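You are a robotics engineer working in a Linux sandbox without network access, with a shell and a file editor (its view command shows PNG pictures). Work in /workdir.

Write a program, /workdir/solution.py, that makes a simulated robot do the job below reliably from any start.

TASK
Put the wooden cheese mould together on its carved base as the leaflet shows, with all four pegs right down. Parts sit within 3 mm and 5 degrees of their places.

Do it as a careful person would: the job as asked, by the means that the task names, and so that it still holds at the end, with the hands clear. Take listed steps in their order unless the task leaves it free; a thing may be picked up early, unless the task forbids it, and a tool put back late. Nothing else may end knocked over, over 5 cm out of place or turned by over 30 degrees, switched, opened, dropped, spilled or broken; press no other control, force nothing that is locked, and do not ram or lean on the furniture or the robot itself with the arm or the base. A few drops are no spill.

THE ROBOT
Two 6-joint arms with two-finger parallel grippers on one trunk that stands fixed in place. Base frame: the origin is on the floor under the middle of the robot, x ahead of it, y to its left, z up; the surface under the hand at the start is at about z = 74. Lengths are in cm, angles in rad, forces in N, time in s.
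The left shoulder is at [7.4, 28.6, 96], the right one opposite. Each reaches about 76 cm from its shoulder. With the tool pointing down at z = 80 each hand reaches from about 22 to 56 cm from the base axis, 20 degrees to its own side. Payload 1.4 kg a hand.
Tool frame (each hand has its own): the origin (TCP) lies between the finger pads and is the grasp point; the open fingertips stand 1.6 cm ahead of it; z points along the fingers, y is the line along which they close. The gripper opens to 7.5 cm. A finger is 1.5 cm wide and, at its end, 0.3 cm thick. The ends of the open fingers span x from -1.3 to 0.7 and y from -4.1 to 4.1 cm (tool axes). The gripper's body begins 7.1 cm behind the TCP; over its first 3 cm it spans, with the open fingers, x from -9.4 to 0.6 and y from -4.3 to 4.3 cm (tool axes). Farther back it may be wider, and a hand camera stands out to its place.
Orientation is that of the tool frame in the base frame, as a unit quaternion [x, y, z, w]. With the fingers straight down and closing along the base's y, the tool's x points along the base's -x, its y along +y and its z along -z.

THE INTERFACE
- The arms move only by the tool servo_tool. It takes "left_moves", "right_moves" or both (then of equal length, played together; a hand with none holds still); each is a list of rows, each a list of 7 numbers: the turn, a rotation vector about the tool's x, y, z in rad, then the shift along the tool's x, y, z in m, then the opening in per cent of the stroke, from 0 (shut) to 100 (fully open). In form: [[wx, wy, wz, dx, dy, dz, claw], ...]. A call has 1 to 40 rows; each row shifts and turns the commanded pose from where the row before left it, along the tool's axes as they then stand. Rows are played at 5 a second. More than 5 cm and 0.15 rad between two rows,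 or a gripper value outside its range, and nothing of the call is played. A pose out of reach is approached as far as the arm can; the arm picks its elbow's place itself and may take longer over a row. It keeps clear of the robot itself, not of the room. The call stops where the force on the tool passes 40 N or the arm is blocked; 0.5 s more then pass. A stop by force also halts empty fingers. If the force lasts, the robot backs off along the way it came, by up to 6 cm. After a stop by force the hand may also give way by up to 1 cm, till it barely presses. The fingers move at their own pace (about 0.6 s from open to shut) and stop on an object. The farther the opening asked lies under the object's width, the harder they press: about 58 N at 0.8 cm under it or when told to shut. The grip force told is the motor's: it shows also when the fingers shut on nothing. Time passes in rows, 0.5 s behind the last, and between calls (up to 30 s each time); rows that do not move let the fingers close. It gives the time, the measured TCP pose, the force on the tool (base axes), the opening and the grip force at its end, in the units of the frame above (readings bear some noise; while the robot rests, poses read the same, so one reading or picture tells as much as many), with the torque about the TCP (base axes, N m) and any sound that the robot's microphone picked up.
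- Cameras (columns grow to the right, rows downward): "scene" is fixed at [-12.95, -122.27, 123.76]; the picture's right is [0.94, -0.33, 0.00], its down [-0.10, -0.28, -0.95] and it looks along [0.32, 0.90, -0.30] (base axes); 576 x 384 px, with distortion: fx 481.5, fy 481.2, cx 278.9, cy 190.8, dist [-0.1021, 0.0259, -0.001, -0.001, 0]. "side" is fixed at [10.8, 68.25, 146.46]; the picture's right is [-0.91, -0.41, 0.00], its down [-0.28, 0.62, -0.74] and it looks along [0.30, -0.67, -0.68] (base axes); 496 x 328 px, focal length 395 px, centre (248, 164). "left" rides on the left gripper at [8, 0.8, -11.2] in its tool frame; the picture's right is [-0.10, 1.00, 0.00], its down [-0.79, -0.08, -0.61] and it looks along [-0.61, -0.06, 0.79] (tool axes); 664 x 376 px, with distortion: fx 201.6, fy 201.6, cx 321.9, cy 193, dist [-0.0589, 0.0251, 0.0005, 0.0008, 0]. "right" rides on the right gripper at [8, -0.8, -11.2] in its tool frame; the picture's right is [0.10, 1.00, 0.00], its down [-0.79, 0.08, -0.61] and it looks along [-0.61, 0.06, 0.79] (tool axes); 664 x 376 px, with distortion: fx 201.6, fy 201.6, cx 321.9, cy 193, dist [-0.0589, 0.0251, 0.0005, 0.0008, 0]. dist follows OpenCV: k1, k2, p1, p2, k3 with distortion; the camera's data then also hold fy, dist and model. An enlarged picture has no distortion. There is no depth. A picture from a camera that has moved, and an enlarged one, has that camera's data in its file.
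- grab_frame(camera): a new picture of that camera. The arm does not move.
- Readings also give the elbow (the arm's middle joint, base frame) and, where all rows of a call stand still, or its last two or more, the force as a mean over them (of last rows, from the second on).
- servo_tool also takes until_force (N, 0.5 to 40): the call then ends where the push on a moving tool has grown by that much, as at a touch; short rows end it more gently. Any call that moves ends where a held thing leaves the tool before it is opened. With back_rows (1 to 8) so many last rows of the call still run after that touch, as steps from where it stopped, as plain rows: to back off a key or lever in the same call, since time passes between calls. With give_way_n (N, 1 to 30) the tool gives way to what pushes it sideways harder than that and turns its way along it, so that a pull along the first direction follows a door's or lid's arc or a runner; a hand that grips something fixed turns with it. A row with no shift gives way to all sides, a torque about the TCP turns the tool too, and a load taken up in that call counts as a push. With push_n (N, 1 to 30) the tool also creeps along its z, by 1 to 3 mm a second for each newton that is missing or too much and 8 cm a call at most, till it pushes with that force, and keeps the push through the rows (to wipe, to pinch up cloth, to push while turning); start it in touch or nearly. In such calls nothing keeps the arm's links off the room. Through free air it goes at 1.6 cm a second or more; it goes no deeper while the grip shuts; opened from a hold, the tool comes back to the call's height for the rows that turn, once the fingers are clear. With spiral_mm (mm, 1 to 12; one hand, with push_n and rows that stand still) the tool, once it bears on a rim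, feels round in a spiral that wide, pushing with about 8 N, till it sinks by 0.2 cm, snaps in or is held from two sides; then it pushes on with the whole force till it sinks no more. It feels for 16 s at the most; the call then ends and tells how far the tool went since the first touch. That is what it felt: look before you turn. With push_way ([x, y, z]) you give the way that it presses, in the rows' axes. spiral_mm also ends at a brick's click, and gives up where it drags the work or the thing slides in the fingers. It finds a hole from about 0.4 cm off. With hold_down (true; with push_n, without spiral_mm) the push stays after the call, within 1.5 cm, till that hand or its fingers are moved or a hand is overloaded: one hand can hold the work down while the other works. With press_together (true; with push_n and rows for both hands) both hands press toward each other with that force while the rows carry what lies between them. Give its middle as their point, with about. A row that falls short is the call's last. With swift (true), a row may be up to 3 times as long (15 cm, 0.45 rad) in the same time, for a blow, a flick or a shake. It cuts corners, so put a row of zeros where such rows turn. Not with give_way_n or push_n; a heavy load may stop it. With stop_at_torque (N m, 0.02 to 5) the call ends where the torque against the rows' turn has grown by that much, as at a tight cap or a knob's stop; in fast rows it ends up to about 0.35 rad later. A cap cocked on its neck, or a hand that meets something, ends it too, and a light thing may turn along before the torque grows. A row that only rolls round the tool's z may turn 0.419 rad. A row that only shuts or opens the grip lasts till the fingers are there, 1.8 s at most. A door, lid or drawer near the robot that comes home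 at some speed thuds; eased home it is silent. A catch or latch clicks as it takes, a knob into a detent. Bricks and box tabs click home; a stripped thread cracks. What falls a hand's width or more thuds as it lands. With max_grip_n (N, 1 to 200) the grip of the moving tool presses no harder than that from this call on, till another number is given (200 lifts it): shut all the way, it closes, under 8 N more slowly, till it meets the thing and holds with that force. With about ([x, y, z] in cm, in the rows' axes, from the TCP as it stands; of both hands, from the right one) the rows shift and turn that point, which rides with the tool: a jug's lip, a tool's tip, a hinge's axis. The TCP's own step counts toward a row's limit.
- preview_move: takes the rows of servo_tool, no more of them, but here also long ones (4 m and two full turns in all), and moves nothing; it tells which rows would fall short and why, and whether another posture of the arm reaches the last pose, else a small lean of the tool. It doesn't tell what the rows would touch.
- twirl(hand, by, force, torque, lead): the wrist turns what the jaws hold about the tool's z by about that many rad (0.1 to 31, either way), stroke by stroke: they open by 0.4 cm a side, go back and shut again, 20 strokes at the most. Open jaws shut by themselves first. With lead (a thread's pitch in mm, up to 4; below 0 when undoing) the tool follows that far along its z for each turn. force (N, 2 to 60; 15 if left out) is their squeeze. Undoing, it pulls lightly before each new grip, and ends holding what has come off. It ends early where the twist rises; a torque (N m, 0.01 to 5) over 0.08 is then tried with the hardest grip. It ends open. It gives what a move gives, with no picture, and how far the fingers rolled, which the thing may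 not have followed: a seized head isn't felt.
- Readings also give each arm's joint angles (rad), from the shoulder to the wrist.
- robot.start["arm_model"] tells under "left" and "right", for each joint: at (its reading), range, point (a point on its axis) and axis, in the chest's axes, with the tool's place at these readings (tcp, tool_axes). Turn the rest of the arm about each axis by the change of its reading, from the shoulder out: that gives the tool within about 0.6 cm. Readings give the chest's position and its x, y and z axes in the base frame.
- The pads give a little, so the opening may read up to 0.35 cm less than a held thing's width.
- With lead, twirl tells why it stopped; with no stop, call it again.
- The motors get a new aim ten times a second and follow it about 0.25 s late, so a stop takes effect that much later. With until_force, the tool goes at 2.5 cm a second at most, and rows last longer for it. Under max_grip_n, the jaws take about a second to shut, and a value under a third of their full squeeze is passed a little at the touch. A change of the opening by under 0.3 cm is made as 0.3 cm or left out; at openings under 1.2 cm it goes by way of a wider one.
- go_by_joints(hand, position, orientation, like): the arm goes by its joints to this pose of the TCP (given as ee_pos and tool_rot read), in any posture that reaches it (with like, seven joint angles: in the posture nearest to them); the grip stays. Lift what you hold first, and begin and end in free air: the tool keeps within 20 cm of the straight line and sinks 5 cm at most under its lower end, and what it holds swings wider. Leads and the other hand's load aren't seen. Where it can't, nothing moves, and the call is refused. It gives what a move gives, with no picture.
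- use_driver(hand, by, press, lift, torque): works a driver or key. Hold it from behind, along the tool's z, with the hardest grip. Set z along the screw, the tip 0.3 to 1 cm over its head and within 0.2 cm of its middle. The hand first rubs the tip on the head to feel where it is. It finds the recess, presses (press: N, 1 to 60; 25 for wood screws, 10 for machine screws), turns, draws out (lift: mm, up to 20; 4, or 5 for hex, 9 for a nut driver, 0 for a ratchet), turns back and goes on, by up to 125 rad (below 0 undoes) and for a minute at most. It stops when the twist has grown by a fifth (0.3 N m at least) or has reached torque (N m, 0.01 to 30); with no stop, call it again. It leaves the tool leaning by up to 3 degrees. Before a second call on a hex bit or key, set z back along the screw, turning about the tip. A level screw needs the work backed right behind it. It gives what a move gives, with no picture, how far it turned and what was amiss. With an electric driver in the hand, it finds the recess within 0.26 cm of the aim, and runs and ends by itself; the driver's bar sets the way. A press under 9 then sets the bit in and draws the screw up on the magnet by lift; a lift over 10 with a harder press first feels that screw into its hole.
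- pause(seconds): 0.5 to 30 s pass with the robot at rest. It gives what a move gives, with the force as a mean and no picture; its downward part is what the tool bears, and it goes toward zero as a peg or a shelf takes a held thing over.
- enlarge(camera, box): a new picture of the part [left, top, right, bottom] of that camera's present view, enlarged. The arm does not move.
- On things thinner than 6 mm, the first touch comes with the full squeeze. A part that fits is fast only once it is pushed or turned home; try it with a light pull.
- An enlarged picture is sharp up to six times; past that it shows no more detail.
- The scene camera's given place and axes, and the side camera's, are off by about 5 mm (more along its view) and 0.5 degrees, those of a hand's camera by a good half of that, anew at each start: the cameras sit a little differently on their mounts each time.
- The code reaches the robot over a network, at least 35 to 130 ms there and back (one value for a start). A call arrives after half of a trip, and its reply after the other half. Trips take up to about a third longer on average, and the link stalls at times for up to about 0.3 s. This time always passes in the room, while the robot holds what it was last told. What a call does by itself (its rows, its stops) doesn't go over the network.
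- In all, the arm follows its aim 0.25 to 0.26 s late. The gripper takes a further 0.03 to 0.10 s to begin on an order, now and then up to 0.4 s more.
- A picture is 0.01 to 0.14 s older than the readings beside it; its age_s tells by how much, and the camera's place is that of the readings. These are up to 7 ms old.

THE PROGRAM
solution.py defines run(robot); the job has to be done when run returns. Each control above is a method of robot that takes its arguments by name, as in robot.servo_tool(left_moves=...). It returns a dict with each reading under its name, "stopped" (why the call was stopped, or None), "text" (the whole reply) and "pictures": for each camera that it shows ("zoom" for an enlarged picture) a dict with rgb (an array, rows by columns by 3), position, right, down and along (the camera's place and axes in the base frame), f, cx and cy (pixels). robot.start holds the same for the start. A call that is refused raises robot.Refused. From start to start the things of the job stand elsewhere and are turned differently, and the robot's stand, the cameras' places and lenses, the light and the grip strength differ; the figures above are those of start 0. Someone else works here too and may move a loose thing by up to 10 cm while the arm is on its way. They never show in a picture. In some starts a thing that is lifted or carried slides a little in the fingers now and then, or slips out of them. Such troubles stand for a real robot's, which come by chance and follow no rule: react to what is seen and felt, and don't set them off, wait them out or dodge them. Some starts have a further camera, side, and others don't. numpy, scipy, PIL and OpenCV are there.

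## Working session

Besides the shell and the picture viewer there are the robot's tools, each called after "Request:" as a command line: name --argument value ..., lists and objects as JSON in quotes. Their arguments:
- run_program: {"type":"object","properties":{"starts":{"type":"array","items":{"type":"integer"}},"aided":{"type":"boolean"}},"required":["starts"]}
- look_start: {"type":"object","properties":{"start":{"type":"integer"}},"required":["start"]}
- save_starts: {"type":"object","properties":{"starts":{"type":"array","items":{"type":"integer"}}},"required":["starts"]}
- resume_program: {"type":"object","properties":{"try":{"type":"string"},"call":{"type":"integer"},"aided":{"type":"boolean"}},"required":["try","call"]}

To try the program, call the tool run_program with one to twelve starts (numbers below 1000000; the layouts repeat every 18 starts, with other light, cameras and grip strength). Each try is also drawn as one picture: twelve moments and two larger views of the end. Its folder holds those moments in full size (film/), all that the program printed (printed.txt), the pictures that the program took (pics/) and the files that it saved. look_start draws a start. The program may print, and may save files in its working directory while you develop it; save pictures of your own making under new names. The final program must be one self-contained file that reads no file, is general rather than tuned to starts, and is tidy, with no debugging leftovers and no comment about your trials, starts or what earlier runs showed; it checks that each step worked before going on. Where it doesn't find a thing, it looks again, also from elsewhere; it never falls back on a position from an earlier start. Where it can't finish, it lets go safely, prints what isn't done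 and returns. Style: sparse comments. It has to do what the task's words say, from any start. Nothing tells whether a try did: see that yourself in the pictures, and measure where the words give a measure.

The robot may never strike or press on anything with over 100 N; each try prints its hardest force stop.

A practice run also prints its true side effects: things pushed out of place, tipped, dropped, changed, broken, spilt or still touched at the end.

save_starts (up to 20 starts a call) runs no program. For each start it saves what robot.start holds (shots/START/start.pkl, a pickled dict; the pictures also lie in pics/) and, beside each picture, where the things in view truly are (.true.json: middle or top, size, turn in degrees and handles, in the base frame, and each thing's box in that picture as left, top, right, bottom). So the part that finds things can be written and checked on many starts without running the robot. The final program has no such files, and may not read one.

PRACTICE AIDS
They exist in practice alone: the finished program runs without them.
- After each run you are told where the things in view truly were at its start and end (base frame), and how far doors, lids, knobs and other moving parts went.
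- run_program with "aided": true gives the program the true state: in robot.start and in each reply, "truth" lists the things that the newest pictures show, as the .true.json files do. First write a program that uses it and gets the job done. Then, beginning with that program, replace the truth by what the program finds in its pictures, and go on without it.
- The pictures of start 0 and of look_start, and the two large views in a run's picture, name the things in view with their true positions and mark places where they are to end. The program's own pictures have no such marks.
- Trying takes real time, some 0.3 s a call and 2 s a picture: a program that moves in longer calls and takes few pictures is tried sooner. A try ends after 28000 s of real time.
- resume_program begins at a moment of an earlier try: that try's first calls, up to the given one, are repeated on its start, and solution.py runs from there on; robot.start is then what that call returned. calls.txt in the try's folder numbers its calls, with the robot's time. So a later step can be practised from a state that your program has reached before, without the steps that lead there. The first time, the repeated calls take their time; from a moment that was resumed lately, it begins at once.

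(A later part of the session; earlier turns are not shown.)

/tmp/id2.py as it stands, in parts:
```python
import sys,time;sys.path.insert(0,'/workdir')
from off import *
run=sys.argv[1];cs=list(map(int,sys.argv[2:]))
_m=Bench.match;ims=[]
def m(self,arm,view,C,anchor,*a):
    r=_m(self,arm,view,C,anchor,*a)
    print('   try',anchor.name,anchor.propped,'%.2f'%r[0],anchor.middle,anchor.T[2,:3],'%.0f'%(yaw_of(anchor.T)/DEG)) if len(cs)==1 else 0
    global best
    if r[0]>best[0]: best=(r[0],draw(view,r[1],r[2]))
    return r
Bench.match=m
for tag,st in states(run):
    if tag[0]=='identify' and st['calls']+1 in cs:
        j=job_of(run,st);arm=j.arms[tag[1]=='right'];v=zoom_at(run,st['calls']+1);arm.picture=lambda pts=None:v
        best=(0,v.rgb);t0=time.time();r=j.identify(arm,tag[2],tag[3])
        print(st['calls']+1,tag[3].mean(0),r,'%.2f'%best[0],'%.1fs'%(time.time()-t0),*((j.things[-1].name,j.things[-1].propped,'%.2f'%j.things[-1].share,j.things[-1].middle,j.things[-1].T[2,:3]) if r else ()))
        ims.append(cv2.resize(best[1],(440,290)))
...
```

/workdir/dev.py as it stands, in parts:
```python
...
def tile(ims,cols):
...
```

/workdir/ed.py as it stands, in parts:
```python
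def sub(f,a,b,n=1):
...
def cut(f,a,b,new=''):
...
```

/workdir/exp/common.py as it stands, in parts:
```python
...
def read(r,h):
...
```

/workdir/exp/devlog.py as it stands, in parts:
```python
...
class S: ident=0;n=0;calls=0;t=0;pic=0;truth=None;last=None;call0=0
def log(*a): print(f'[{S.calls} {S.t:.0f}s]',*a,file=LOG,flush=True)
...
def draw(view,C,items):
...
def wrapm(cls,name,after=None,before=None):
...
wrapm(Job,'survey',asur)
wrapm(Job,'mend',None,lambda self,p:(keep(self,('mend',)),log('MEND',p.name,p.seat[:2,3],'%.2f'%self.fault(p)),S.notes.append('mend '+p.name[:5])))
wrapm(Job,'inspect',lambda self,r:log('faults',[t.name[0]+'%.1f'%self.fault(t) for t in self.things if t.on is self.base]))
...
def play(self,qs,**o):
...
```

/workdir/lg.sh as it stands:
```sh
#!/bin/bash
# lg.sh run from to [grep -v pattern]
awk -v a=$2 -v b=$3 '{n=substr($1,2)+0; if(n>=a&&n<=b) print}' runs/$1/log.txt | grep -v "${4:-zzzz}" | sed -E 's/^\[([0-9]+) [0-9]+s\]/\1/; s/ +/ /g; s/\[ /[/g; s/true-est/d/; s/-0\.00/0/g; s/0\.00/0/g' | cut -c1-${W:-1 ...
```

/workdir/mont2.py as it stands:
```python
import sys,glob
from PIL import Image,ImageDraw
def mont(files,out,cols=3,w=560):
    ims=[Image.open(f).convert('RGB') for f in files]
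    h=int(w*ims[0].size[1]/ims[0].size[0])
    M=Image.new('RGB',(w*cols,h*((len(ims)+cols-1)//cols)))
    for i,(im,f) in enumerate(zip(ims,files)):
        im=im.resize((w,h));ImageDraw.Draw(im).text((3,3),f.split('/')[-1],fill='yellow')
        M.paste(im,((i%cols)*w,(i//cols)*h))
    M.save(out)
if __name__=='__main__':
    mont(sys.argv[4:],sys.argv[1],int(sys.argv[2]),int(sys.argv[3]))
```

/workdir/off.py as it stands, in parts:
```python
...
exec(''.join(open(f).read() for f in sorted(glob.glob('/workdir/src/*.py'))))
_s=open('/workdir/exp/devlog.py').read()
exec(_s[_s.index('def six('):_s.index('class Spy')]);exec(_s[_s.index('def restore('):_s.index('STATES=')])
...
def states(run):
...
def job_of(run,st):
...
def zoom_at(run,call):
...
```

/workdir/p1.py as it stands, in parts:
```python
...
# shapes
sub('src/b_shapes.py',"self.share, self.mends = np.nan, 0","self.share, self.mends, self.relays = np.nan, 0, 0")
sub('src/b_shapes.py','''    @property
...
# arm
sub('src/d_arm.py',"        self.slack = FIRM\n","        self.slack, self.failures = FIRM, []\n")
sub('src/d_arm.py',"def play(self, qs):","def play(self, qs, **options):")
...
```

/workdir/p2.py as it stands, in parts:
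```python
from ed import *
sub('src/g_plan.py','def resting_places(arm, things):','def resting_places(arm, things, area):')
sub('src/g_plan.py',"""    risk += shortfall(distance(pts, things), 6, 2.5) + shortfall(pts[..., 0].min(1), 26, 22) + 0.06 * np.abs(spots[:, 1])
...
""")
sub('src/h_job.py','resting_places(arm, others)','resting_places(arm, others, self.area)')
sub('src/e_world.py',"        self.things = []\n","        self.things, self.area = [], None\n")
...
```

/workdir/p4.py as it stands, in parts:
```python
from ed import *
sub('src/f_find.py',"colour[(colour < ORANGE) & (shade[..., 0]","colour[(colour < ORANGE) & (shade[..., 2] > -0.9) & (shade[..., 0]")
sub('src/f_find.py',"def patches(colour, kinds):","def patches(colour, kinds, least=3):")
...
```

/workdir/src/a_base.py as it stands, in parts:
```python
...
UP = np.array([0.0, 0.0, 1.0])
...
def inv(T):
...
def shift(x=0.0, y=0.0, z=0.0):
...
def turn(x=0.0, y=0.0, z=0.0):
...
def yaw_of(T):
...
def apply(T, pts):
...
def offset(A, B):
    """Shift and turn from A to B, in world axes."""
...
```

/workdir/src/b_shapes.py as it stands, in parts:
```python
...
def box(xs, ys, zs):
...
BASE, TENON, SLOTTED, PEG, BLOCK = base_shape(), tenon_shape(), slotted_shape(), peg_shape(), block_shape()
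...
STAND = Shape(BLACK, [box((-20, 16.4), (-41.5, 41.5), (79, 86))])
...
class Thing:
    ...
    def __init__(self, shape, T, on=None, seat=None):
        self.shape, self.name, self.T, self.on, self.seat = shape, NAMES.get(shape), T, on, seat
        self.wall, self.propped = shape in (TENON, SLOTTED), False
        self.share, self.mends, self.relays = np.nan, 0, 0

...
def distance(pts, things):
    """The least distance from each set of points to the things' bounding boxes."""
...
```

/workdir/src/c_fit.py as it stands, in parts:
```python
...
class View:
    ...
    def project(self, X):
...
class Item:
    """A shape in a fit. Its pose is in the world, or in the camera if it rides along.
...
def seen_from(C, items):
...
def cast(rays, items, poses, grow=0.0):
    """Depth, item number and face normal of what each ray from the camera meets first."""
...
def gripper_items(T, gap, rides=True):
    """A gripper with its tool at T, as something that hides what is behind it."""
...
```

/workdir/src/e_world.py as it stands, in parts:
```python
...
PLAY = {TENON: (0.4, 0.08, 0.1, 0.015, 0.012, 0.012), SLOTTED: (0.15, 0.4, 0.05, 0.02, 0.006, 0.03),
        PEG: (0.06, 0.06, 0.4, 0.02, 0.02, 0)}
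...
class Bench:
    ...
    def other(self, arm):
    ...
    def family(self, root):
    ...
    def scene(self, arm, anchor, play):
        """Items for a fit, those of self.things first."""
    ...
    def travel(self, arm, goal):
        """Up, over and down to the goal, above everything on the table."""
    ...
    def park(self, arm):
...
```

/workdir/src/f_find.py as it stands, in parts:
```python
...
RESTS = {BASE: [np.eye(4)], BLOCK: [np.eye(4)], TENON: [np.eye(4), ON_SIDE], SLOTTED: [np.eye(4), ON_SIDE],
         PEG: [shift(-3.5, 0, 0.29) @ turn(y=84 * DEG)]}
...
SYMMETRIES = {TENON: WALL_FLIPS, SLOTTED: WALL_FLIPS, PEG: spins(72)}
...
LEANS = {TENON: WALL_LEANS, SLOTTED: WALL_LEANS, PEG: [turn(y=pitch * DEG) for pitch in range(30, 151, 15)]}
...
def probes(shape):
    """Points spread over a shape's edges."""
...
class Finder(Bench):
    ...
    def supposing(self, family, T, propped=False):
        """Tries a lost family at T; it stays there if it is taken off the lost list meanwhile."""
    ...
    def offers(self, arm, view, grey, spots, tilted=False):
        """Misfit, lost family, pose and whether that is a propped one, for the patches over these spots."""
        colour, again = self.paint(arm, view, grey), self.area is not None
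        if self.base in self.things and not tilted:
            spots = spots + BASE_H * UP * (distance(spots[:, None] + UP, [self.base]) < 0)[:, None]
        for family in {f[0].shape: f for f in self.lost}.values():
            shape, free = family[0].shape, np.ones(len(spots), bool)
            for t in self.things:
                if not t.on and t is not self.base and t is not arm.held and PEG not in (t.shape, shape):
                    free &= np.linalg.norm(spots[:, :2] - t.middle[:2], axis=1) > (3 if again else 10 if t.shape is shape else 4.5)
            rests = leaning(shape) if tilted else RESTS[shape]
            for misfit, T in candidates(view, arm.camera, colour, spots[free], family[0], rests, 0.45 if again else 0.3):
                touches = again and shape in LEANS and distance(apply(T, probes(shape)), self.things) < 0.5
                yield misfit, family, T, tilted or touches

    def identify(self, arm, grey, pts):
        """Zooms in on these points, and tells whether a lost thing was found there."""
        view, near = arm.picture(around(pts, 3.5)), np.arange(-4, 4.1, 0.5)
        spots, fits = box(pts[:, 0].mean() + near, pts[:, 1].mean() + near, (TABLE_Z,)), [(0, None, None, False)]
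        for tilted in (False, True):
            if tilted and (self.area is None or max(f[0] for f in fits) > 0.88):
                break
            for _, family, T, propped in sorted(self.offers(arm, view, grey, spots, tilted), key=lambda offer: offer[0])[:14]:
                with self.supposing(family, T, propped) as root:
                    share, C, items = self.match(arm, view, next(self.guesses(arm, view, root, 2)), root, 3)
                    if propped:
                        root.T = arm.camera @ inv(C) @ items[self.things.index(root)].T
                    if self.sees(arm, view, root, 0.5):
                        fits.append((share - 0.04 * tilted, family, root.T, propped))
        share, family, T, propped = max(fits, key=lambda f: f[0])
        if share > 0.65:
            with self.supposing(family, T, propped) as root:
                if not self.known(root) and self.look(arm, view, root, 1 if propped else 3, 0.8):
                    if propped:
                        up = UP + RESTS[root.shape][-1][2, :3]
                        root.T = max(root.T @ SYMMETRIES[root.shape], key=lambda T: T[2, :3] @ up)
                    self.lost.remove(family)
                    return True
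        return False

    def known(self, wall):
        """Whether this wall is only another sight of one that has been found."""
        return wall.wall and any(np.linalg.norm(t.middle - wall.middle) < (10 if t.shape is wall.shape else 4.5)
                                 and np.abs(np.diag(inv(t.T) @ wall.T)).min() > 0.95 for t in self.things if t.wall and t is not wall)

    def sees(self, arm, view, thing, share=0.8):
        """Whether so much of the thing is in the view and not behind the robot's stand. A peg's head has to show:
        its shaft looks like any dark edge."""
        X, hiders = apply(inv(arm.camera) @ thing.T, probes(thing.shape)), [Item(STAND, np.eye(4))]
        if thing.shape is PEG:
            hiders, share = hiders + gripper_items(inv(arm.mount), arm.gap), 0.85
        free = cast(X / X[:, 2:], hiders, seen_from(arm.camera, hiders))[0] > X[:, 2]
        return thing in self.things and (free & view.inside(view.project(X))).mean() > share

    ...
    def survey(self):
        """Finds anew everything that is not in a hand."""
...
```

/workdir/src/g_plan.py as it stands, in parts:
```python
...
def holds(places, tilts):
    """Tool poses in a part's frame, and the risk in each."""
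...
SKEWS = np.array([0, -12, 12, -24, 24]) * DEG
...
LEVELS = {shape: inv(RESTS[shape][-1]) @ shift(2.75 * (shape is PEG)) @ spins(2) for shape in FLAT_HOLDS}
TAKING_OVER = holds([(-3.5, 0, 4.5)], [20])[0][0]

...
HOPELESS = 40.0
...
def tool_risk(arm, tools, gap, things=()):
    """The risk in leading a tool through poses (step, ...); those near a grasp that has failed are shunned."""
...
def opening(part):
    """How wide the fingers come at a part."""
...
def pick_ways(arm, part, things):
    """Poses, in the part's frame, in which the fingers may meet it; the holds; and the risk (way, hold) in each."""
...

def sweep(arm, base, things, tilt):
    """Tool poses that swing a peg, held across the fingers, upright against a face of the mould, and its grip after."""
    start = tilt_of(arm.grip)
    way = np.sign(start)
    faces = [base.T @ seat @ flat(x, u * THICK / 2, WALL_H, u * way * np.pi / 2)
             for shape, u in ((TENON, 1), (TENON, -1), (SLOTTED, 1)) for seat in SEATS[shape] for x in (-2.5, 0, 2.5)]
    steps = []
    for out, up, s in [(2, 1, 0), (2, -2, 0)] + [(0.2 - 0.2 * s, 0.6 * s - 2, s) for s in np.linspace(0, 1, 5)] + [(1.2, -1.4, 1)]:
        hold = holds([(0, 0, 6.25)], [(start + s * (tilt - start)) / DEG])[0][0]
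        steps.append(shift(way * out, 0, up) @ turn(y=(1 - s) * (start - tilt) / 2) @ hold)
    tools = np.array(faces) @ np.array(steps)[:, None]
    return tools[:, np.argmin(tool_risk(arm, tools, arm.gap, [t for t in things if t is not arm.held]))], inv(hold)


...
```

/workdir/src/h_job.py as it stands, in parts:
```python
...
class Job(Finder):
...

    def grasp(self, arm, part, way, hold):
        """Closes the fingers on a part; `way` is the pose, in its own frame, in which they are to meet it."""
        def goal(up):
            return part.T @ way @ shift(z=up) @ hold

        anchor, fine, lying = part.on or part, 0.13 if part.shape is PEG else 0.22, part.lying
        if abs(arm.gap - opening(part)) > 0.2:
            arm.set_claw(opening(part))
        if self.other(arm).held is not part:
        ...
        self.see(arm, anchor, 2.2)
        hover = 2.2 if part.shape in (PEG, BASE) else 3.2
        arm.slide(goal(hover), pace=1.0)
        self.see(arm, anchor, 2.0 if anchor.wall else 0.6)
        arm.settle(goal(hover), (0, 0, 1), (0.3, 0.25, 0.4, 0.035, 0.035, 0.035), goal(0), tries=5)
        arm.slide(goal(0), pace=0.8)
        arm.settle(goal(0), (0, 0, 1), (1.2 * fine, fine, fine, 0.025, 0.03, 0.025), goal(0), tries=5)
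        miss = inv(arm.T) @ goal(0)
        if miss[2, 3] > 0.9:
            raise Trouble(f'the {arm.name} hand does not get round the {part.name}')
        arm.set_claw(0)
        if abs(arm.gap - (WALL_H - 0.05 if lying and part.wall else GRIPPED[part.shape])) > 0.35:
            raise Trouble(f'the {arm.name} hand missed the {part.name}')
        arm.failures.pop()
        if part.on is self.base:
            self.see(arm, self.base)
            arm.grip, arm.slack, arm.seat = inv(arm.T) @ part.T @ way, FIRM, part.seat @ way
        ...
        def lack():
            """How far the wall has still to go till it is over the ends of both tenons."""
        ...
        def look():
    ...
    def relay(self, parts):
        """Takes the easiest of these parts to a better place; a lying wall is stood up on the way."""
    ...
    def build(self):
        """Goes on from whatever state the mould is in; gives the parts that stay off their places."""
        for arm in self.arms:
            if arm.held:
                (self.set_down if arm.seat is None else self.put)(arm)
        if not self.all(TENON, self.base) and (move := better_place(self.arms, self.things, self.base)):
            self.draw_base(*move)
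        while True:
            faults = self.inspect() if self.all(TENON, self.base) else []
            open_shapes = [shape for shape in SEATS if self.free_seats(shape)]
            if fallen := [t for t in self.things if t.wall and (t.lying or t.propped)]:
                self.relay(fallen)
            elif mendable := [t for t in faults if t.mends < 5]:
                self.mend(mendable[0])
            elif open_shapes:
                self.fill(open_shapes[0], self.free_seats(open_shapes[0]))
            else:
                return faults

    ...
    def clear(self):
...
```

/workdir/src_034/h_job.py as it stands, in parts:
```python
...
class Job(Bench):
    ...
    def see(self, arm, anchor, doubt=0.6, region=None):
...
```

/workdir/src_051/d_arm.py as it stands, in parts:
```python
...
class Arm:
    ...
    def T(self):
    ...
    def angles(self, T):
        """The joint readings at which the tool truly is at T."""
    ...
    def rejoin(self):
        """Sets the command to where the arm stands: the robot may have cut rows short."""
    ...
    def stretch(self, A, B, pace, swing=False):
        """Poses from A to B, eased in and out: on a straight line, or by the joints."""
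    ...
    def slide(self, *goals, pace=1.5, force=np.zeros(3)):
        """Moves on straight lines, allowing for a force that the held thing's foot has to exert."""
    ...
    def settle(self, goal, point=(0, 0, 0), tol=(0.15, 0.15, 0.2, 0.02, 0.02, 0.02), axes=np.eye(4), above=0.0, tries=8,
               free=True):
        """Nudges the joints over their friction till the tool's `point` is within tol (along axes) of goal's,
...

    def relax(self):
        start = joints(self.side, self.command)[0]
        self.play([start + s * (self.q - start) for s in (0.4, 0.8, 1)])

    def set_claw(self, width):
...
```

```bash
cd /workdir && for r in 190 191 193 194 195; do echo == $r; grep -E "DROP|LANDED|TROUBLE|PROPPED|TEXT|LIFT" runs/053_start$r/log.txt | sed -E 's/ +/ /g; s/^\[([0-9]+) [0-9]+s\]/\1/; s/tool z/z/' | cut -c1-135 | head -24; done
```

```text
== 190
61 TROUBLE the base is not where it was
495 DROP peg row 33 of 37
499 LANDED mould peg [33.8, -5.3, 74.6] tilt 84 yaw -98.0
499 TROUBLE a peg slipped out of the right hand
527 PROPPED right peg [33.47 -5.64 75.07] [-1.00 0.00 0.10] hold [0.30 0.00 1.73] z [-0.43 0.04 -0.90] risk 63.0
527 LIFT right peg [33.47 -5.64 75.07] [ 36.53 -5.95 76.12 175.39 -0.06 174.39] risk 63.0
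546 TROUBLE the right hand does not get round the peg
611 PROPPED right peg [34.41 -5.62 74.79] [-1.00 0.01 0.06] hold [-0.06 0.00 1.80] z [ 0.05 0.00 -1.00] risk 69.2
611 LIFT right peg [34.41 -5.62 74.79] [ 37.15 -5.89 75.82 179.54 0.01 174.32] risk 69.2
630 TROUBLE the right hand does not get round the peg
658 LIFT left peg [33.50 -5.64 74.66] [ 36.19 -5.92 75.80 179.83 0.00 174.07] risk 65.3
675 TROUBLE the left hand does not get round the peg
701 LIFT right peg [33.63 -5.94 74.66] [ 36.09 -6.19 75.73 -175.73 0.00 174.26] risk 65.1
719 TROUBLE the right hand does not get round the peg
747 PROPPED left peg [33.60 -5.69 75.04] [-0.99 0.01 0.10] hold [-0.30 0.00 1.73] z [ 0.42 -0.03 -0.91] risk 66.5
747 LIFT left peg [33.60 -5.69 75.04] [ 36.07 -5.95 76.11 175.26 0.18 173.98] risk 66.5
763 TROUBLE the left hand does not get round the peg
789 PROPPED right peg [33.60 -5.65 75.00] [-0.99 0.01 0.10] hold [-0.00 0.00 1.80] z [-0.00 0.01 -1.00] risk 70.7
789 LIFT right peg [33.60 -5.65 75.00] [ 36.35 -5.94 76.14 179.55 -0.00 174.29] risk 70.7
807 TROUBLE the right hand does not get round the peg
844 PROPPED left peg [34.22 -4.75 75.65] [-1.00 0.00 0.02] hold [-0.12 0.00 1.79] z [ 0.09 -0.01 -1.00] risk 86.9
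844 LIFT left peg [34.22 -4.75 75.65] [ 36.92 -5.10 76.57 179.74 0.00 172.67] risk 86.9
844 TROUBLE a peg is out of reach
858 PROPPED right peg [34.15 -5.06 75.50] [-0.96 0.00 0.29] hold [-0.40 0.00 1.67] z [ 0.72 0.07 -0.70] risk 85.9
== 191
45 DROP tenon wall row 34 of 38
49 LANDED tenon wall [31.4, -2.8, 74.8] tilt 90 yaw -28.0
49 TROUBLE a tenon wall slipped out of the right hand
80 PROPPED left slotted wall [ 32.25 -16.07 77.48] [-0.01 0.00 1.00] hold [-3.24 0.00 4.96] z [-0.04 -0.35 -0.94] risk 0.0
93 TEXT servo_tool stopped in row 7 (left hand): the held thing left the tool; the commanded pose is now the measured one
93 TROUBLE a slotted wall slipped out of the left hand
121 PROPPED right slotted wall [ 28.98 -10.40 75.75] [0.08 1.00 0.04] hold [1.44 0.00 1.70] z [ 0.04 0.17 -0.98] risk 0.1
121 LIFT right slotted wall [ 28.98 -10.40 75.75] [ 28.92 -9.04 76.77 -177.00 0.31 -88.99] risk 0.1
154 PROPPED left tenon wall [32.64 -1.89 74.68] [-0.00 1.00 0.00] hold [1.44 0.00 1.70] z [ 0.08 -0.04 -1.00] risk 0.1
154 LIFT left tenon wall [32.64 -1.89 74.68] [ 33.88 -2.63 75.59 179.71 0.01 149.20] risk 0.1
478 DROP peg row 14 of 19
479 TEXT servo_tool heard: thud
482 LANDED mould peg [22.2, 15.9, 77.5] tilt 77 yaw -122.0
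482 TROUBLE a peg slipped out of the left hand
627 PROPPED left peg [23.38 17.14 77.32] [-0.98 0.02 0.22] hold [-0.06 0.00 1.80] z [-0.02 -0.03 -1.00] risk 47.9
627 LIFT left peg [23.38 17.14 77.32] [ 20.73 16.74 78.78 -178.59 -0.03 -170.67] risk 47.9
652 LIFT left peg [38.23 -5.41 74.66] [ 35.05 -5.41 75.67 -171.67 0.00 180.00] risk 0.1
== 193
49 DROP tenon wall row 21 of 25
50 TEXT servo_tool heard: thud
53 LANDED tenon wall [45.7, -0.4, 76.8] tilt 90 yaw 49.0
53 LANDED mould peg [25.6, 13.6, 78.0] tilt 5 yaw -90.0
53 TROUBLE a tenon wall slipped out of the left hand
85 PROPPED right tenon wall [45.48 -0.55 76.71] [0.01 1.00 0.00] hold [1.32 0.00 1.68] z [ 0.17 0.19 -0.97] risk 0.3
85 LIFT right tenon wall [45.48 -0.55 76.71] [ 46.37 0.43 77.57 178.53 0.00 -132.25] risk 0.3
222 DROP slotted wall row 14 of 18
226 LANDED slotted wall [38.3, 13.9, 74.8] tilt 90 yaw 12.0
226 LANDED mould peg [25.6, 13.6, 78.0] tilt 5 yaw -90.0
226 TROUBLE a slotted wall slipped out of the left hand
255 PROPPED left slotted wall [39.43 14.12 74.39] [0.00 1.00 0.00] hold [1.50 0.00 2.60] z [ 0.00 -0.00 -1.00] risk 48.5
255 LIFT left slotted wall [39.43 14.12 74.39] [ 40.90 14.38 76.20 -179.91 0.00 -170.10] risk 48.5
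271 TROUBLE the left hand missed the slotted wall
300 LIFT left slotted wall [39.17 15.26 74.80] [ 41.82 15.84 75.63 -175.73 0.00 -167.61] risk 2.2
353 TEXT servo_tool heard: thud | stopped in row 9 (right hand): the held thing left the tool; the commanded pose is now the measured o
353 TROUBLE a slotted wall slipped out of the right hand
383 LIFT right slotted wall [ 36.02 -33.63 74.80] [ 37.43 -33.91 75.70 -179.83 0.00 168.56] risk 0.1
== 194
92 DROP tenon wall row 18 of 27
93 TEXT servo_tool heard: thud
96 TROUBLE a tenon wall slipped out of the right hand
125 PROPPED right tenon wall [ 46.70 -15.07 76.96] [0.00 0.02 1.00] hold [-2.94 0.00 5.00] z [-0.08 -0.04 -1.00] risk 0.0
205 DROP slotted wall row 21 of 31
206 TEXT servo_tool heard: thud
209 LANDED slotted wall [52.1, 9.6, 75.9] tilt 79 yaw 33.0
209 TROUBLE a slotted wall slipped out of the left hand
239 LIFT left slotted wall [56.02 11.49 74.80] [ 56.98 10.76 75.63 -175.73 0.00 142.65] risk 0.8
260 TROUBLE the slotted wall is not where it was
294 LIFT left slotted wall [31.61 18.58 74.80] [ 32.96 18.09 75.70 -179.83 0.00 160.00] risk 0.1
574 DROP peg row 22 of 32
578 LANDED mould peg [45.5, -0.6, 76.7] tilt 84 yaw -110.0
578 TROUBLE a peg slipped out of the right hand
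613 PROPPED left peg [45.14 8.89 74.75] [-0.99 0.00 0.11] hold [-0.00 0.00 1.80] z [-0.00 0.00 -1.00] risk 53.7
613 LIFT left peg [45.14 8.89 74.75] [ 47.32 10.60 75.90 179.79 0.00 -141.78] risk 53.7
617 TROUBLE the peg is not where it was
761 TROUBLE not found: peg
795 PROPPED left peg [45.32 9.02 74.70] [-1.00 0.00 0.10] hold [0.12 0.00 1.79] z [-0.14 -0.11 -0.98] risk 60.2
795 LIFT left peg [45.32 9.02 74.70] [ 47.61 10.79 75.82 179.14 -0.02 -142.17] risk 60.2
799 TROUBLE the peg is not where it was
947 TROUBLE not found: peg
== 195
79 DROP tenon wall row 20 of 24
83 TROUBLE a tenon wall slipped out of the left hand
199 TROUBLE not found: tenon wall
314 TROUBLE not found: tenon wall
```

```bash
cd /workdir && grep -E "look [a-z]+ peg [01]" runs/053_start194/log.txt | sed -E 's/ +/ /g' | cut -c1-100 | head -8; W=130 ./lg.sh 053_start194 578 612 'zzz' | grep -E "identify|search" | tr '\n' ' '; echo; W=130 ./lg.sh 053_start190 40 62 zzz | grep -v settle | tail -12; python3 mont2.py /tmp/m.jpg 3 440 $(grep -E "look [a-z]+ peg [01]" runs/053_start194/log.txt | grep -v FAILED | head -2 | sed -E 's/^\[([0-9]+).*/runs\/053_start194\/fit\1.jpg/') runs/053_start194/fit586.jpg runs/053_start190/fit061.jpg runs/053_start190/fit060.jpg runs/053_start190/fit531.jpg
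```

```text
[610 1059s] look left peg 0.80 [42.40 6.74 40.19] err [-0.20] [0.14 2.94] f 1165 
[616 1077s] look left peg 0.44 [42.40 6.74 40.19] err [-0.76] [0.80 3.20] f 403 FAILED 
[617 1077s] look left peg 0.41 [42.40 6.74 40.19] err [-0.76] [0.80 3.20] f 352 FAILED 
[648 1120s] look left peg 0.78 [42.55 6.24 39.23] err [-0.19] [0.09 2.93] f 1340 FAILED 
[792 1359s] look left peg 0.81 [42.57 6.88 39.14] err [-0.21] [0.08 2.94] f 1317 
[798 1377s] look left peg 0.47 [42.57 6.88 39.14] err [-0.79] [0.77 3.27] f 432 FAILED 
[799 1377s] look left peg 0.42 [42.57 6.88 39.14] err [-0.79] [0.77 3.27] f 335 FAILED 
[828 1418s] look left peg 0.52 [42.52 6.21 38.24] err [-0.21] [0.07 2.95] f 1317 FAILED 
585 >> search 586 identify [42.00 1.00 75.60] 587 identify [30.77 -0.90 74.82] 588 identify [56.74 -1.34 76.82] 589 identify [47.40 -1.62 76.82] 595 >> search 597 identify [46.66 -10.74 76.82] 598 identify [44.48 -0.17 76.82] 599 identify [31.10 -3.77 74.82] 605 >> search 607 identify [26.00 1.00 75.60] 608 identify [30.26 -1.66 74.82] 609 identify [43.34 7.74 74.82] 
56 FOUND tenon wall [41.53 24.72 77.00] d [0.17 0.18 0] yaw -2
56 FOUND slotted wall [48.54 35.74 77.00] d [0.56 -0.04 0] yaw -2
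56 FOUND base [58.03 -2.15 75.00] d [0.47 -0.15 0] yaw -1
56 FOUND tenon wall [42.75 -26.70 77.00] d [-0.05 -0.10 0] yaw -1
56 FOUND slotted wall [59.31 -28.86 77.00] d [0.19 -0.14 0] yaw -1
56 DRAW [-9.00 0 0 0 0 0.21] right [-0.30 7.07 2.78 0 155.00 0]
57 claw 2.0 2.04
60 look right base 0.18 [58.03 -2.15 69.98] err [0.27] [-0.23 -0.20] f 268 FAILED 
61 look right base 0.33 [58.03 -2.15 69.98] err [0.27] [-0.23 -0.20] f 253 FAILED 
61 TROUBLE the base is not where it was
61 >> back_off
62 >> back_offTraceback (most recent call last):
  File "/workdir/mont2.py", line 12, in <module>
    mont(sys.argv[4:],sys.argv[1],int(sys.argv[2]),int(sys.argv[3]))
    ~~~~^^^^^^^^^^^^^^^^^^^^^^^^^^^^^^^^^^^^^^^^^^^^^^^^^^^^^^^^^^^^
  File "/workdir/mont2.py", line 4, in mont
    ims=[Image.open(f).convert('RGB') for f in files]
         ~~~~~~~~~~^^^
    fp = builtins.open(filename, "rb")
FileNotFoundError: [Errno 2] No such file or directory: 'runs/053_start194/fit586.jpg'
```

View /tmp/m.jpg

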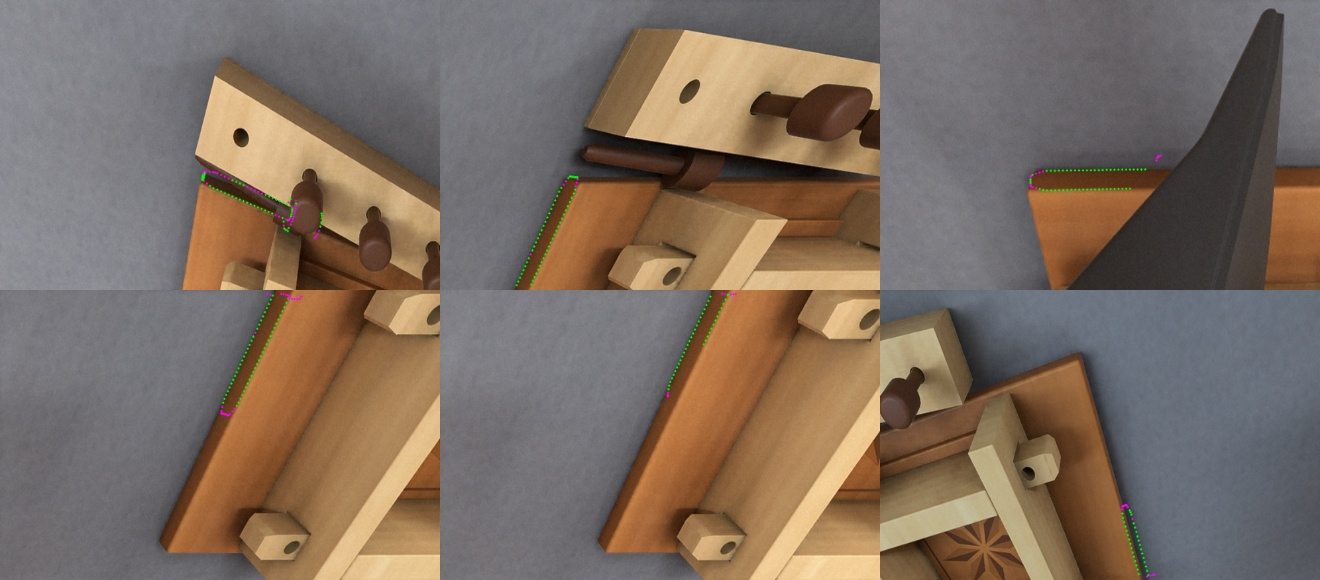

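```bash
cd /workdir && python3 /tmp/id2.py 053_start194 610 590 599; cp /tmp/m.jpg /tmp/m1.jpg; python3 mont2.py /tmp/m2.jpg 3 440 runs/053_start190/fit061.jpg runs/053_start190/fit060.jpg runs/053_start190/fit531.jpg; python3 -c "
import cv2,numpy as np
cv2.imwrite('/tmp/m.jpg',np.vstack([cv2.imread('/tmp/m1.jpg'),cv2.imread('/tmp/m2.jpg')]))"; W=130 ./lg.sh 053_start190 62 100 zzz | grep -E "FOUND base|DRAW"; grep -n "moved\|someone\|Someone" runs/053_start190/*.txt | head -3
```

```text
590 [47.40 -1.62 76.82] False 0.60 1.1s
599 [44.48 -0.17 76.82] False 0.61 1.2s
610 [43.34  7.74 74.82] True 0.83 1.1s peg True 0.96 [45.14  8.89 74.75] [-0.99  0.00  0.11]
85 FOUND base [50.71 -3.18 75.00] d [0.09 -0.02 0] yaw -1
runs/053_start190/log.txt:110:[107 217s]    press 3 moved [ 0.06  0.09 -0.15] F [-0.4, 1.2, 3.7]
runs/053_start190/log.txt:141:[138 259s]    press 4 moved [ 0.02  0.16 -0.21] F [1.0, 0.2, 8.0]
runs/053_start190/log.txt:172:[165 309s]    press 3 moved [-0.03 -0.06 -0.11] F [-0.6, -2.0, 7.8]Traceback (most recent call last):
  File "/workdir/mont2.py", line 12, in <module>
    mont(sys.argv[4:],sys.argv[1],int(sys.argv[2]),int(sys.argv[3]))
    ~~~~^^^^^^^^^^^^^^^^^^^^^^^^^^^^^^^^^^^^^^^^^^^^^^^^^^^^^^^^^^^^
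  File "/workdir/mont2.py", line 4, in mont
    ims=[Image.open(f).convert('RGB') for f in files]
         ~~~~~~~~~~^^^
    fp = builtins.open(filename, "rb")
FileNotFoundError: [Errno 2] No such file or directory: 'runs/053_start190/fit531.jpg'
[ WARN:0@0.010] global loadsave.cpp:275 findDecoder imread_('/tmp/m2.jpg'): can't open/read file: check file path/integrity
Traceback (most recent call last):
  File "<string>", line 3, in <module>
    cv2.imwrite('/tmp/m.jpg',np.vstack([cv2.imread('/tmp/m1.jpg'),cv2.imread('/tmp/m2.jpg')]))
                             ~~~~~~~~~^^^^^^^^^^^^^^^^^^^^^^^^^^^^^^^^^^^^^^^^^^^^^^^^^^^^^^^
ValueError: all the input arrays must have same number of dimensions, but the array at index 0 has 3 dimension(s) and the array at index 1 has 2 dimension(s)
```

View /tmp/m.jpg

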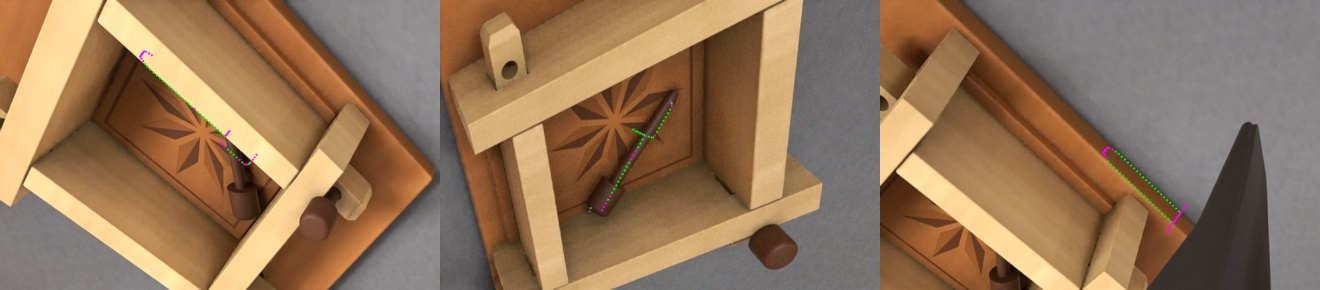

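```bash
cd /workdir && cat > /tmp/p6.py <<'EOF'
import sys;sys.path.insert(0,'/workdir')
from ed import *
sub('src/f_find.py','''        """Whether so much of the thing is in the view and not behind the robot's stand. A peg's head has to show:
        its shaft looks like any dark edge."""
        X, hiders = apply(inv(arm.camera) @ thing.T, probes(thing.shape)), [Item(STAND, np.eye(4))]
        if thing.shape is PEG:
            hiders, share = hiders + gripper_items(inv(arm.mount), arm.gap), 0.85
        free = cast(X / X[:, 2:], hiders, seen_from(arm.camera, hiders))[0] > X[:, 2]
''','''        """Whether so much of the thing is in the view and not behind the robot's stand. A peg must show
        from behind everything: its shaft alone looks like any dark edge."""
        X, hiders = apply(inv(arm.camera) @ thing.T, probes(thing.shape)), [Item(STAND, np.eye(4))]
        if thing.shape is PEG:
            hiders, share = [item for item in self.scene(arm, thing, PLAY) if not item.used], 0.8
        free = cast(X / X[:, 2:], hiders, seen_from(arm.camera, hiders))[0] > X[:, 2] - 0.8
''')
sub('src/f_find.py','''                touches = again and shape in LEANS and distance(apply(T, probes(shape)), self.things) < 0.5
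                yield misfit, family, T, tilted or touches
''','''                touches = shape in LEANS and distance(apply(T, probes(shape)), self.things) < 0.5
                yield misfit, family, T, again and (tilted or touches or family[0].wall and T[2, 2] < 0.5)
''')
sub('src/f_find.py','''(10 if t.shape is wall.shape else 4.5)
''','''(10 if t.shape is wall.shape and not t.on else 4)
''')
EOF
python3 /tmp/p6.py; python3 /tmp/id2.py 053_start194 610 792 599; python3 /tmp/id2.py 052_start184 612 681 866 975 1096; for r in 190 191; do python3 /tmp/id2.py 053_start$r $(grep -E "look [a-z]+ peg [01]" runs/053_start$r/log.txt | grep -v FAILED| sed -E 's/^\[([0-9]+).*/\1/' | head -12); done; python3 /tmp/id2.py 053_start195 $(grep -E "identify" runs/053_start195/log.txt | sed -E 's/^\[([0-9]+).*/\1/' | awk '$1>83 && $1<115 {print $1+1}')
```

```text
599 [44.48 -0.17 76.82] False 0.61 1.4s
610 [43.34  7.74 74.82] True 0.83 1.1s peg True 0.96 [45.14  8.89 74.75] [-0.99  0.00  0.11]
792 [46.17  9.99 74.82] True 0.85 1.1s peg True 1.00 [45.32  9.02 74.70] [-1.00  0.00  0.10]
612 [ 40.46 -11.43  74.82] False 0.85 1.2s
681 [ 52.47 -17.96  74.82] False 0.80 1.1s
866 [ 50.48 -16.84  74.82] False 0.80 1.4s
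975 [ 50.49 -16.79  74.82] False 0.82 1.5s
1096 [53.49  7.64 74.82] False 0.80 1.2s
522 [32.47 -5.90 74.82] True 0.91 0.4s peg True 0.96 [33.47 -5.64 75.07] [-1.00  0.00  0.10]
559 [32.63 -5.33 74.82] False 0.77 0.9s
653 [32.49 -5.75 74.82] True 0.92 0.4s peg False 0.97 [33.50 -5.64 74.66] [-0.99  0.00  0.10]
696 [32.48 -5.87 74.82] True 0.92 0.5s peg False 0.97 [33.63 -5.94 74.66] [-0.99 -0.00  0.10]
622 [24.52 19.18 74.82] True 0.92 1.2s peg True 0.95 [23.38 17.14 77.32] [-0.98  0.02  0.22]
91 [46.00  9.00 77.00] True 0.91 2.0s tenon wall False 0.95 [52.29 14.56 78.37] [0.00 0.00 1.00]
92 [45.00 11.00 79.00] True 0.92 0.8s tenon wall True 0.95 [45.13 10.66 78.91] [0.01 0.00 1.00]
93 [44.00 44.00 75.60] True 0.97 2.1s slotted wall False 0.99 [43.44 42.43 77.00] [-0.00  0.00  1.00]
100 [43.00 11.00 79.00] True 0.95 2.0s tenon wall True 0.97 [43.85 10.95 79.11] [-0.01  0.01  1.00]
101 [ 37.00 -30.00  77.00] True 0.96 1.1s slotted wall False 0.99 [ 35.52 -30.31  77.00] [-0.00  0.00  1.00]
108 [27.00  9.00 75.60] True 0.97 1.3s peg False 1.00 [28.42  2.71 77.92] [-0.00 -0.00  1.00]
109 [18.00 -9.00 77.00] False 0.55 6.2s
110 [45.00 10.00 79.00] True 0.84 4.0s tenon wall True 0.88 [44.18 11.07 80.16] [-0.10  0.02  0.99]
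111 [20.00  2.00 77.00] False 0.40 5.7s
```

```bash
cd /workdir && cat > /tmp/v3.py <<'EOF'
import sys;sys.path.insert(0,'/workdir')
from off import *
run='053_start194';ims=[]
for tag,st in states(run):
    if tag[0]=='identify' and st['calls']+1 in (610,792):
        j=job_of(run,st);arm=j.arms[tag[1]=='right'];v=zoom_at(run,st['calls']+1);arm.picture=lambda pts=None:v
        j.identify(arm,tag[2],tag[3]);p=j.things[-1]
        it=j.scene(arm,p,PLAY);im=draw(v,arm.camera,it)
        for u in v.project(apply(inv(arm.camera)@p.T,probes(PEG))): cv2.circle(im,tuple(map(int,u)),2,(255,255,0),-1)
        ims.append(cv2.resize(im,(660,420)))
cv2.imwrite('/tmp/m.jpg',np.hstack(ims)[...,::-1])
EOF
python3 /tmp/v3.py
```

```text
(no output)
```

View /tmp/m.jpg

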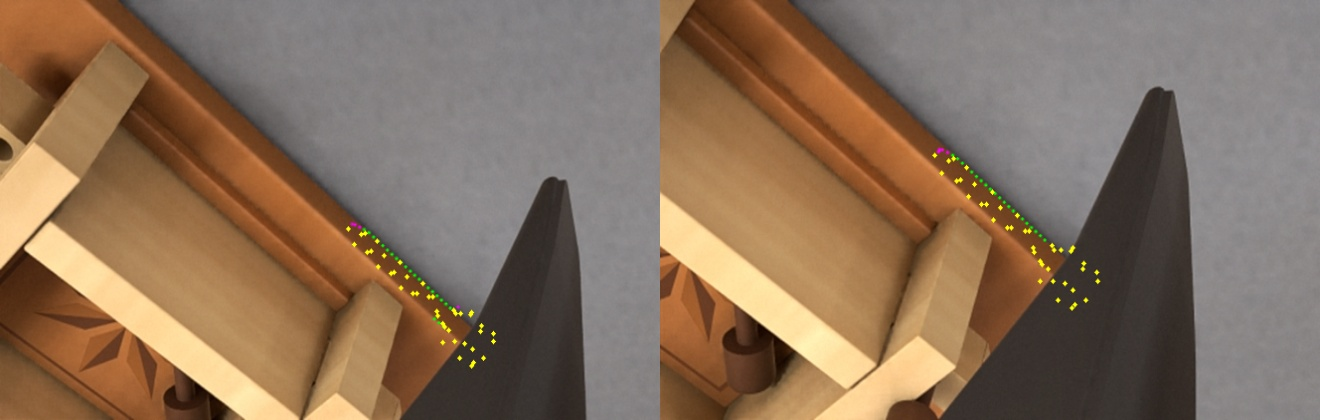

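```bash
cd /workdir && cat > /tmp/p7.py <<'EOF'
import sys;sys.path.insert(0,'/workdir')
from ed import *
cut('src/f_find.py','        if share > 0.65:','    def known','''        if share < 0.65:
            return False
        with self.supposing(family, T, propped) as root:
            found = (not self.known(root) and self.look(arm, view, root, 1 if propped else 3, 0.86 if root.shape is PEG else 0.8)
                     and self.sees(arm, view, root, 0.4))
            if found:
                self.lost.remove(family)
            if found and propped:
                up = UP + RESTS[root.shape][-1][2, :3]
                root.T = max(root.T @ SYMMETRIES[root.shape], key=lambda T: T[2, :3] @ up)
        return found

''')
EOF
python3 /tmp/p7.py; python3 /tmp/id2.py 053_start194 610 792; python3 /tmp/id2.py 053_start191 622;  W=140 ./lg.sh 050_start175 1 200 zzz | grep -E "TROUBLE|TEXT|LIFT|FOUND tenon" | head -20 | cut -c1-330; grep -m3 "robot's body" runs/050_start175/log.txt | cut -c1-500
```

```text
610 [43.34  7.74 74.82] False 0.83 1.3s
792 [46.17  9.99 74.82] False 0.85 1.1s
   try peg False 0.32 [23.50 20.19 74.66] [-0.99  0.00  0.10] -16
   try peg True 0.22 [25.52 16.18 77.98] [-0.71  0.00 -0.71] -91
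   try peg True 0.27 [25.52 16.68 77.62] [-0.71  0.00  0.71] -98
   try peg True 0.79 [24.52 17.18 77.40] [-0.87  0.00 -0.50] -46
   try peg True 0.75 [25.02 17.18 76.92] [-0.87  0.00  0.50] -136
   try peg True 0.92 [24.52 18.18 76.10] [-0.97  0.00  0.26] -158
   try peg True 0.21 [23.52 17.68 76.67] [-0.97  0.00 -0.26] -158
   try peg True 0.38 [23.02 19.18 75.84] [-1.00  0.00  0.00] -40
   try peg True 0.26 [23.52 15.18 78.13] [-0.50 -0.00  0.87] -61
   try peg True 0.33 [23.52 16.18 78.37] [-0.50  0.00 -0.87] -91
   try peg True 0.88 [23.39 17.36 77.11] [-0.98  0.02  0.21] -165
   try peg True 0.88 [23.39 17.36 77.11] [-0.98  0.02  0.21] -165
   try peg True 0.88 [23.39 17.36 77.11] [-0.98  0.02  0.21] -165
   try peg True 0.88 [23.39 17.36 77.11] [-0.98  0.02  0.21] -165
622 [24.52 19.18 74.82] True 0.92 1.2s peg True 0.95 [23.38 17.14 77.32] [-0.98  0.02  0.22]
31 FOUND tenon wall [19.47 13.54 77.00] d [0.13 0.26 0] yaw 0
31 FOUND tenon wall [31.40 -41.74 77.00] d [0.50 0.04 0] yaw 2
45 TEXT servo_tool heard: thud | stopped in row 9 (left hand): the held thing left the tool; the commanded pose is now the measured one
45 TROUBLE a tenon wall slipped out of the left hand
75 FOUND tenon wall [18.97 15.50 74.80] d [1.33 0 0] yaw 1
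75 FOUND tenon wall [31.44 -41.74 77.00] d [0.46 0.04 0] yaw 2
75 LIFT right tenon wall [18.97 15.50 74.80] [19.01 18.32 75.68 -178.46 0 -90.63] risk 59.4
76 TEXT servo_tool right hand out of reach, approached as far as the arm can: row 20 (row 20: the arm would meet the robot's body; short by 
77 TROUBLE the right arm fell short
110 FOUND tenon wall [31.44 -41.74 77.00] d [0.46 0.04 0] yaw 2
110 FOUND tenon wall [20.89 15.78 74.80] d [-0.59 -0.28 0] yaw 1
110 LIFT left tenon wall [20.89 15.78 74.80] [20.96 18.90 75.69 -179.32 0 -91.21] risk 51.1
114 TEXT servo_tool left hand out of reach, approached as far as the arm can: row 28 (row 28: the arm would meet the robot's body; short by 
115 TROUBLE the left arm fell short
146 FOUND tenon wall [31.40 -41.78 77.00] d [0.50 0.08 0] yaw 2
146 FOUND tenon wall [20.86 15.74 74.80] d [-0.56 -0.24 0] yaw 1
146 LIFT right tenon wall [20.86 15.74 74.80] [20.92 18.44 75.63 175.73 0 -91.38] risk 56.2
147 TEXT servo_tool right hand out of reach, approached as far as the arm can: row 22 (row 22: the arm would meet the robot's body; short by
148 TROUBLE the right arm fell short
181 FOUND tenon wall [31.38 -41.78 77.00] d [0.52 0.08 0] yaw 2
[76 155s] TEXT servo_tool right hand out of reach, approached as far as the arm can: row 20 (row 20: the arm would meet the robot's body; short by 1.4 cm and 0.017 rad)
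[114 248s] TEXT servo_tool left hand out of reach, approached as far as the arm can: row 28 (row 28: the arm would meet the robot's body; short by 1.0 cm and 0.0 rad)
[147 330s] TEXT servo_tool right hand out of reach, approached as far as the arm can: row 22 (row 22: the arm would meet the robot's body; short by 0.8 cm and 0.0 rad)
```

```bash
cd /workdir && cat > /tmp/p8.py <<'EOF'
import sys;sys.path.insert(0,'/workdir')
from ed import *
sub('src/b_shapes.py','self.share, self.mends, self.relays = np.nan, 0, 0','self.share, self.mends, self.relays, self.drags = np.nan, 0, 0, 0')
sub('src/d_arm.py','''    def relax(self):''','''    def wipe(self, shifts, newtons):
        """Bears down with the fingertips, and keeps that up while they go by these shifts from where they are."""
        poses = [shift(*d) @ self.T for d in ((0, 0, 0), *shifts)]
        qs = [self.angles(T) for A, B in zip(poses, poses[1:]) for T in self.stretch(A, B, 1.0)]
        self.play([self.q] * 8 + qs, push_n=newtons, push_way=(-self.read[2, :3]).tolist())
        self.slide(shift(z=5) @ self.T, pace=1.0)
        self.rejoin()

    def relax(self):''')
sub('src/g_plan.py','''TAKING_OVER =''','''# Where there is no room for that, fingertips that are a little apart draw it clear.
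TOUCH_GAP, TOUCH_SKEWS = 1.0, np.array([shift(z=0.8) @ turn(x=a) @ shift(z=-0.8) for a in SKEWS])
TOUCHES = holds([(0, 0, 2.7)], range(-30, 31, 10))
TAKING_OVER =''')
sub('src/g_plan.py','''def sweep(''','''def way_out(arms, part, things, area):
    """How to draw a lying part to where it can be taken: arm, way, hold and shifts; None if there is no need or no way."""
    def pick_risk(d):
        there = copy.copy(part)
        there.T = shift(*d) @ part.T
        return min(pick_ways(arm, there, others)[2].min() for arm in arms)

    others, pts = [t for t in things if t is not part], apply(part.T, probes(part.shape))
    if (best := pick_risk((0, 0, 0)) - 15) < HOPELESS - 15:
        return None
    ways, choice = (LEVELS[part.shape][:, None] @ TOUCH_SKEWS).reshape(-1, 4, 4), None
    axes, near = turn(z=yaw_of(part.T @ ways[0])), np.minimum(distance(pts, others) - 0.3, 0.5)
    low, high = np.minimum(area[0], pts.min(0)), np.maximum(area[1], pts.max(0))
    for move, first in itertools.product(sorted(box(range(-16, 17, 2), range(-10, 11, 2), (0,)), key=np.linalg.norm), np.eye(3)[:2]):
        path = apply(axes, np.vstack([np.linspace(0, move * first, 5), np.linspace(move * first, move, 5)]))
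        track, effort = pts + path[:, None], 0.5 * np.abs(move).sum()
        if effort > best or distance(track, others).min() < near or (track < low).any() or (track > high).any():
            continue
        later = effort + max(pick_risk(path[-1]), pick_risk(0.75 * path[-1]) / 4)
        tools = (np.array([shift(*d) for d in path[::3]]) @ part.T)[:, None, None] @ ways[:, None] @ TOUCHES[0]
        for arm in arms if later < best else ():
            risk = later + 0.5 * (tool_risk(arm, tools, TOUCH_GAP, others) + TOUCHES[1] + np.tile(6 * np.abs(SKEWS), 2)[:, None])
            if risk.min() < best:
                w, h = np.unravel_index(risk.argmin(), risk.shape)
                best, choice = risk.min(), (arm, ways[w], TOUCHES[0][h], path[[4, -1]])
    return choice


def sweep(''')
cut('src/h_job.py','    def grasp(','        if miss[2, 3] > 0.9:','''    def approach(self, arm, part, way, hold, width):
        """Brings the open fingers to a part; `way` is the pose, in its own frame, in which they are to meet it.
        Gives what they still lack."""
        def goal(up):
            return part.T @ way @ shift(z=up) @ hold

        anchor, fine = part.on or part, 0.13 if part.shape is PEG else 0.22
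        if abs(arm.gap - width) > 0.2:
            arm.set_claw(width)
        if self.other(arm).held is not part:
            self.park(self.other(arm))
        arm.failures.append(goal(0))
        self.travel(arm, goal(6))
        self.see(arm, anchor, 2.2)
        hover = 2.2 if part.shape in (PEG, BASE) else 3.2
        arm.slide(goal(hover), pace=1.0)
        self.see(arm, anchor, 2.0 if anchor.wall else 0.6)
        arm.settle(goal(hover), (0, 0, 1), (0.3, 0.25, 0.4, 0.035, 0.035, 0.035), goal(0), tries=5)
        arm.slide(goal(0), pace=0.8)
        arm.settle(goal(0), (0, 0, 1), (1.2 * fine, fine, fine, 0.025, 0.03, 0.025), goal(0), tries=5)
        return inv(arm.T) @ goal(0)

    def drag(self, part, arm, way, hold, shifts):
        part.drags += 1
        self.approach(arm, part, way, hold, TOUCH_GAP)
        arm.wipe(shifts, 5)
        self.survey()

    def grasp(self, arm, part, way, hold):
        lying = part.lying
        miss = self.approach(arm, part, way, hold, opening(part))
''')
sub('src/h_job.py','''            if fallen := [t for t in self.things if t.wall and (t.lying or t.propped)]:
                self.relay(fallen)
''','''            lying = [t for t in self.things if t.lying and t.drags < 3]
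            if stuck := [(t, *way) for t in lying if (way := way_out(self.arms, t, self.things, self.area))]:
                self.drag(*stuck[0])
            elif fallen := [t for t in self.things if t.wall and (t.lying or t.propped)]:
                self.relay(fallen)
''')
sub('exp/devlog.py',"wrapm(Job,'mend',None","wrapm(Job,'drag',None,lambda self,p,arm,way,hold,sh:(S.notes.append('drag'),log('DRAG',arm.name,p.name,p.middle,'z',(p.T@way@hold)[:3,2],sh.ravel())))\nwrapm(Arm,'wipe',lambda self,r,*a:log('   wiped',offset(S.T0,self.T)),bsk)\nwrapm(Job,'mend',None")
EOF
python3 /tmp/p8.py; cat > /tmp/w.py <<'EOF'
import sys,time;sys.path.insert(0,'/workdir')
from off import *
for run,call in (('050_start175',76),('053_start190',522),('053_start193',250),('053_start191',620)):
    tag,st=[x for x in states(run) if x[1]['calls']>=call and not x[1]['lost']][0]
    j=job_of(run,st)
    for t in j.things:
        if t.lying:
            t0=time.time();w=way_out(j.arms,t,j.things,j.area)
            print(run,st['calls'],t.name,t.middle,'%.1f'%min(pick_ways(a,t,j.things)[2].min() for a in j.arms),w and (w[0].name,(t.T@w[1]@w[2])[:3,2],w[3].ravel()),'%.1fs'%(time.time()-t0),j.area)
EOF
python3 /tmp/w.py
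```

```text
050_start175 77 tenon wall [18.97 15.50 74.80] 61.4 None 0.5s (array([ 22.00, -45.00,  74.00]), array([53.19, 28.26, 81.53]))
053_start190 522 peg [33.47 -5.64 75.07] 63.0 ('left', array([ 0.51,  0.13, -0.85]), array([ 1.99, -0.20,  0.00,  1.79, -2.19,  0.00])) 0.3s (array([ 32.25, -36.73,  74.00]), array([70.38, 44.23, 81.51]))
053_start193 252 slotted wall [39.43 14.12 74.39] 45.7 ('left', array([ 0.00, -0.00, -1.00]), array([ 0.00,  0.00,  0.00, -0.34,  1.97,  0.00])) 0.6s (array([ 18.58, -50.32,  74.00]), array([53.26, 28.13, 81.49]))
053_start191 622 peg [23.38 17.14 77.32] 47.9 ('left', array([-0.11, -0.04, -0.99]), array([3.95, 0.64, 0.00, 3.95, 0.64, 0.00])) 1.3s (array([ 15.83, -27.03,  74.00]), array([53.88, 40.69, 81.50]))
```

```bash
cd /workdir && python3 mont2.py /tmp/m.jpg 3 440 $(for r in 050_start175 053_start190 053_start192 053_start195 053_start196 053_start191; do ls runs/$r/film/* | tail -1; done)
```

```text
(no output)
```

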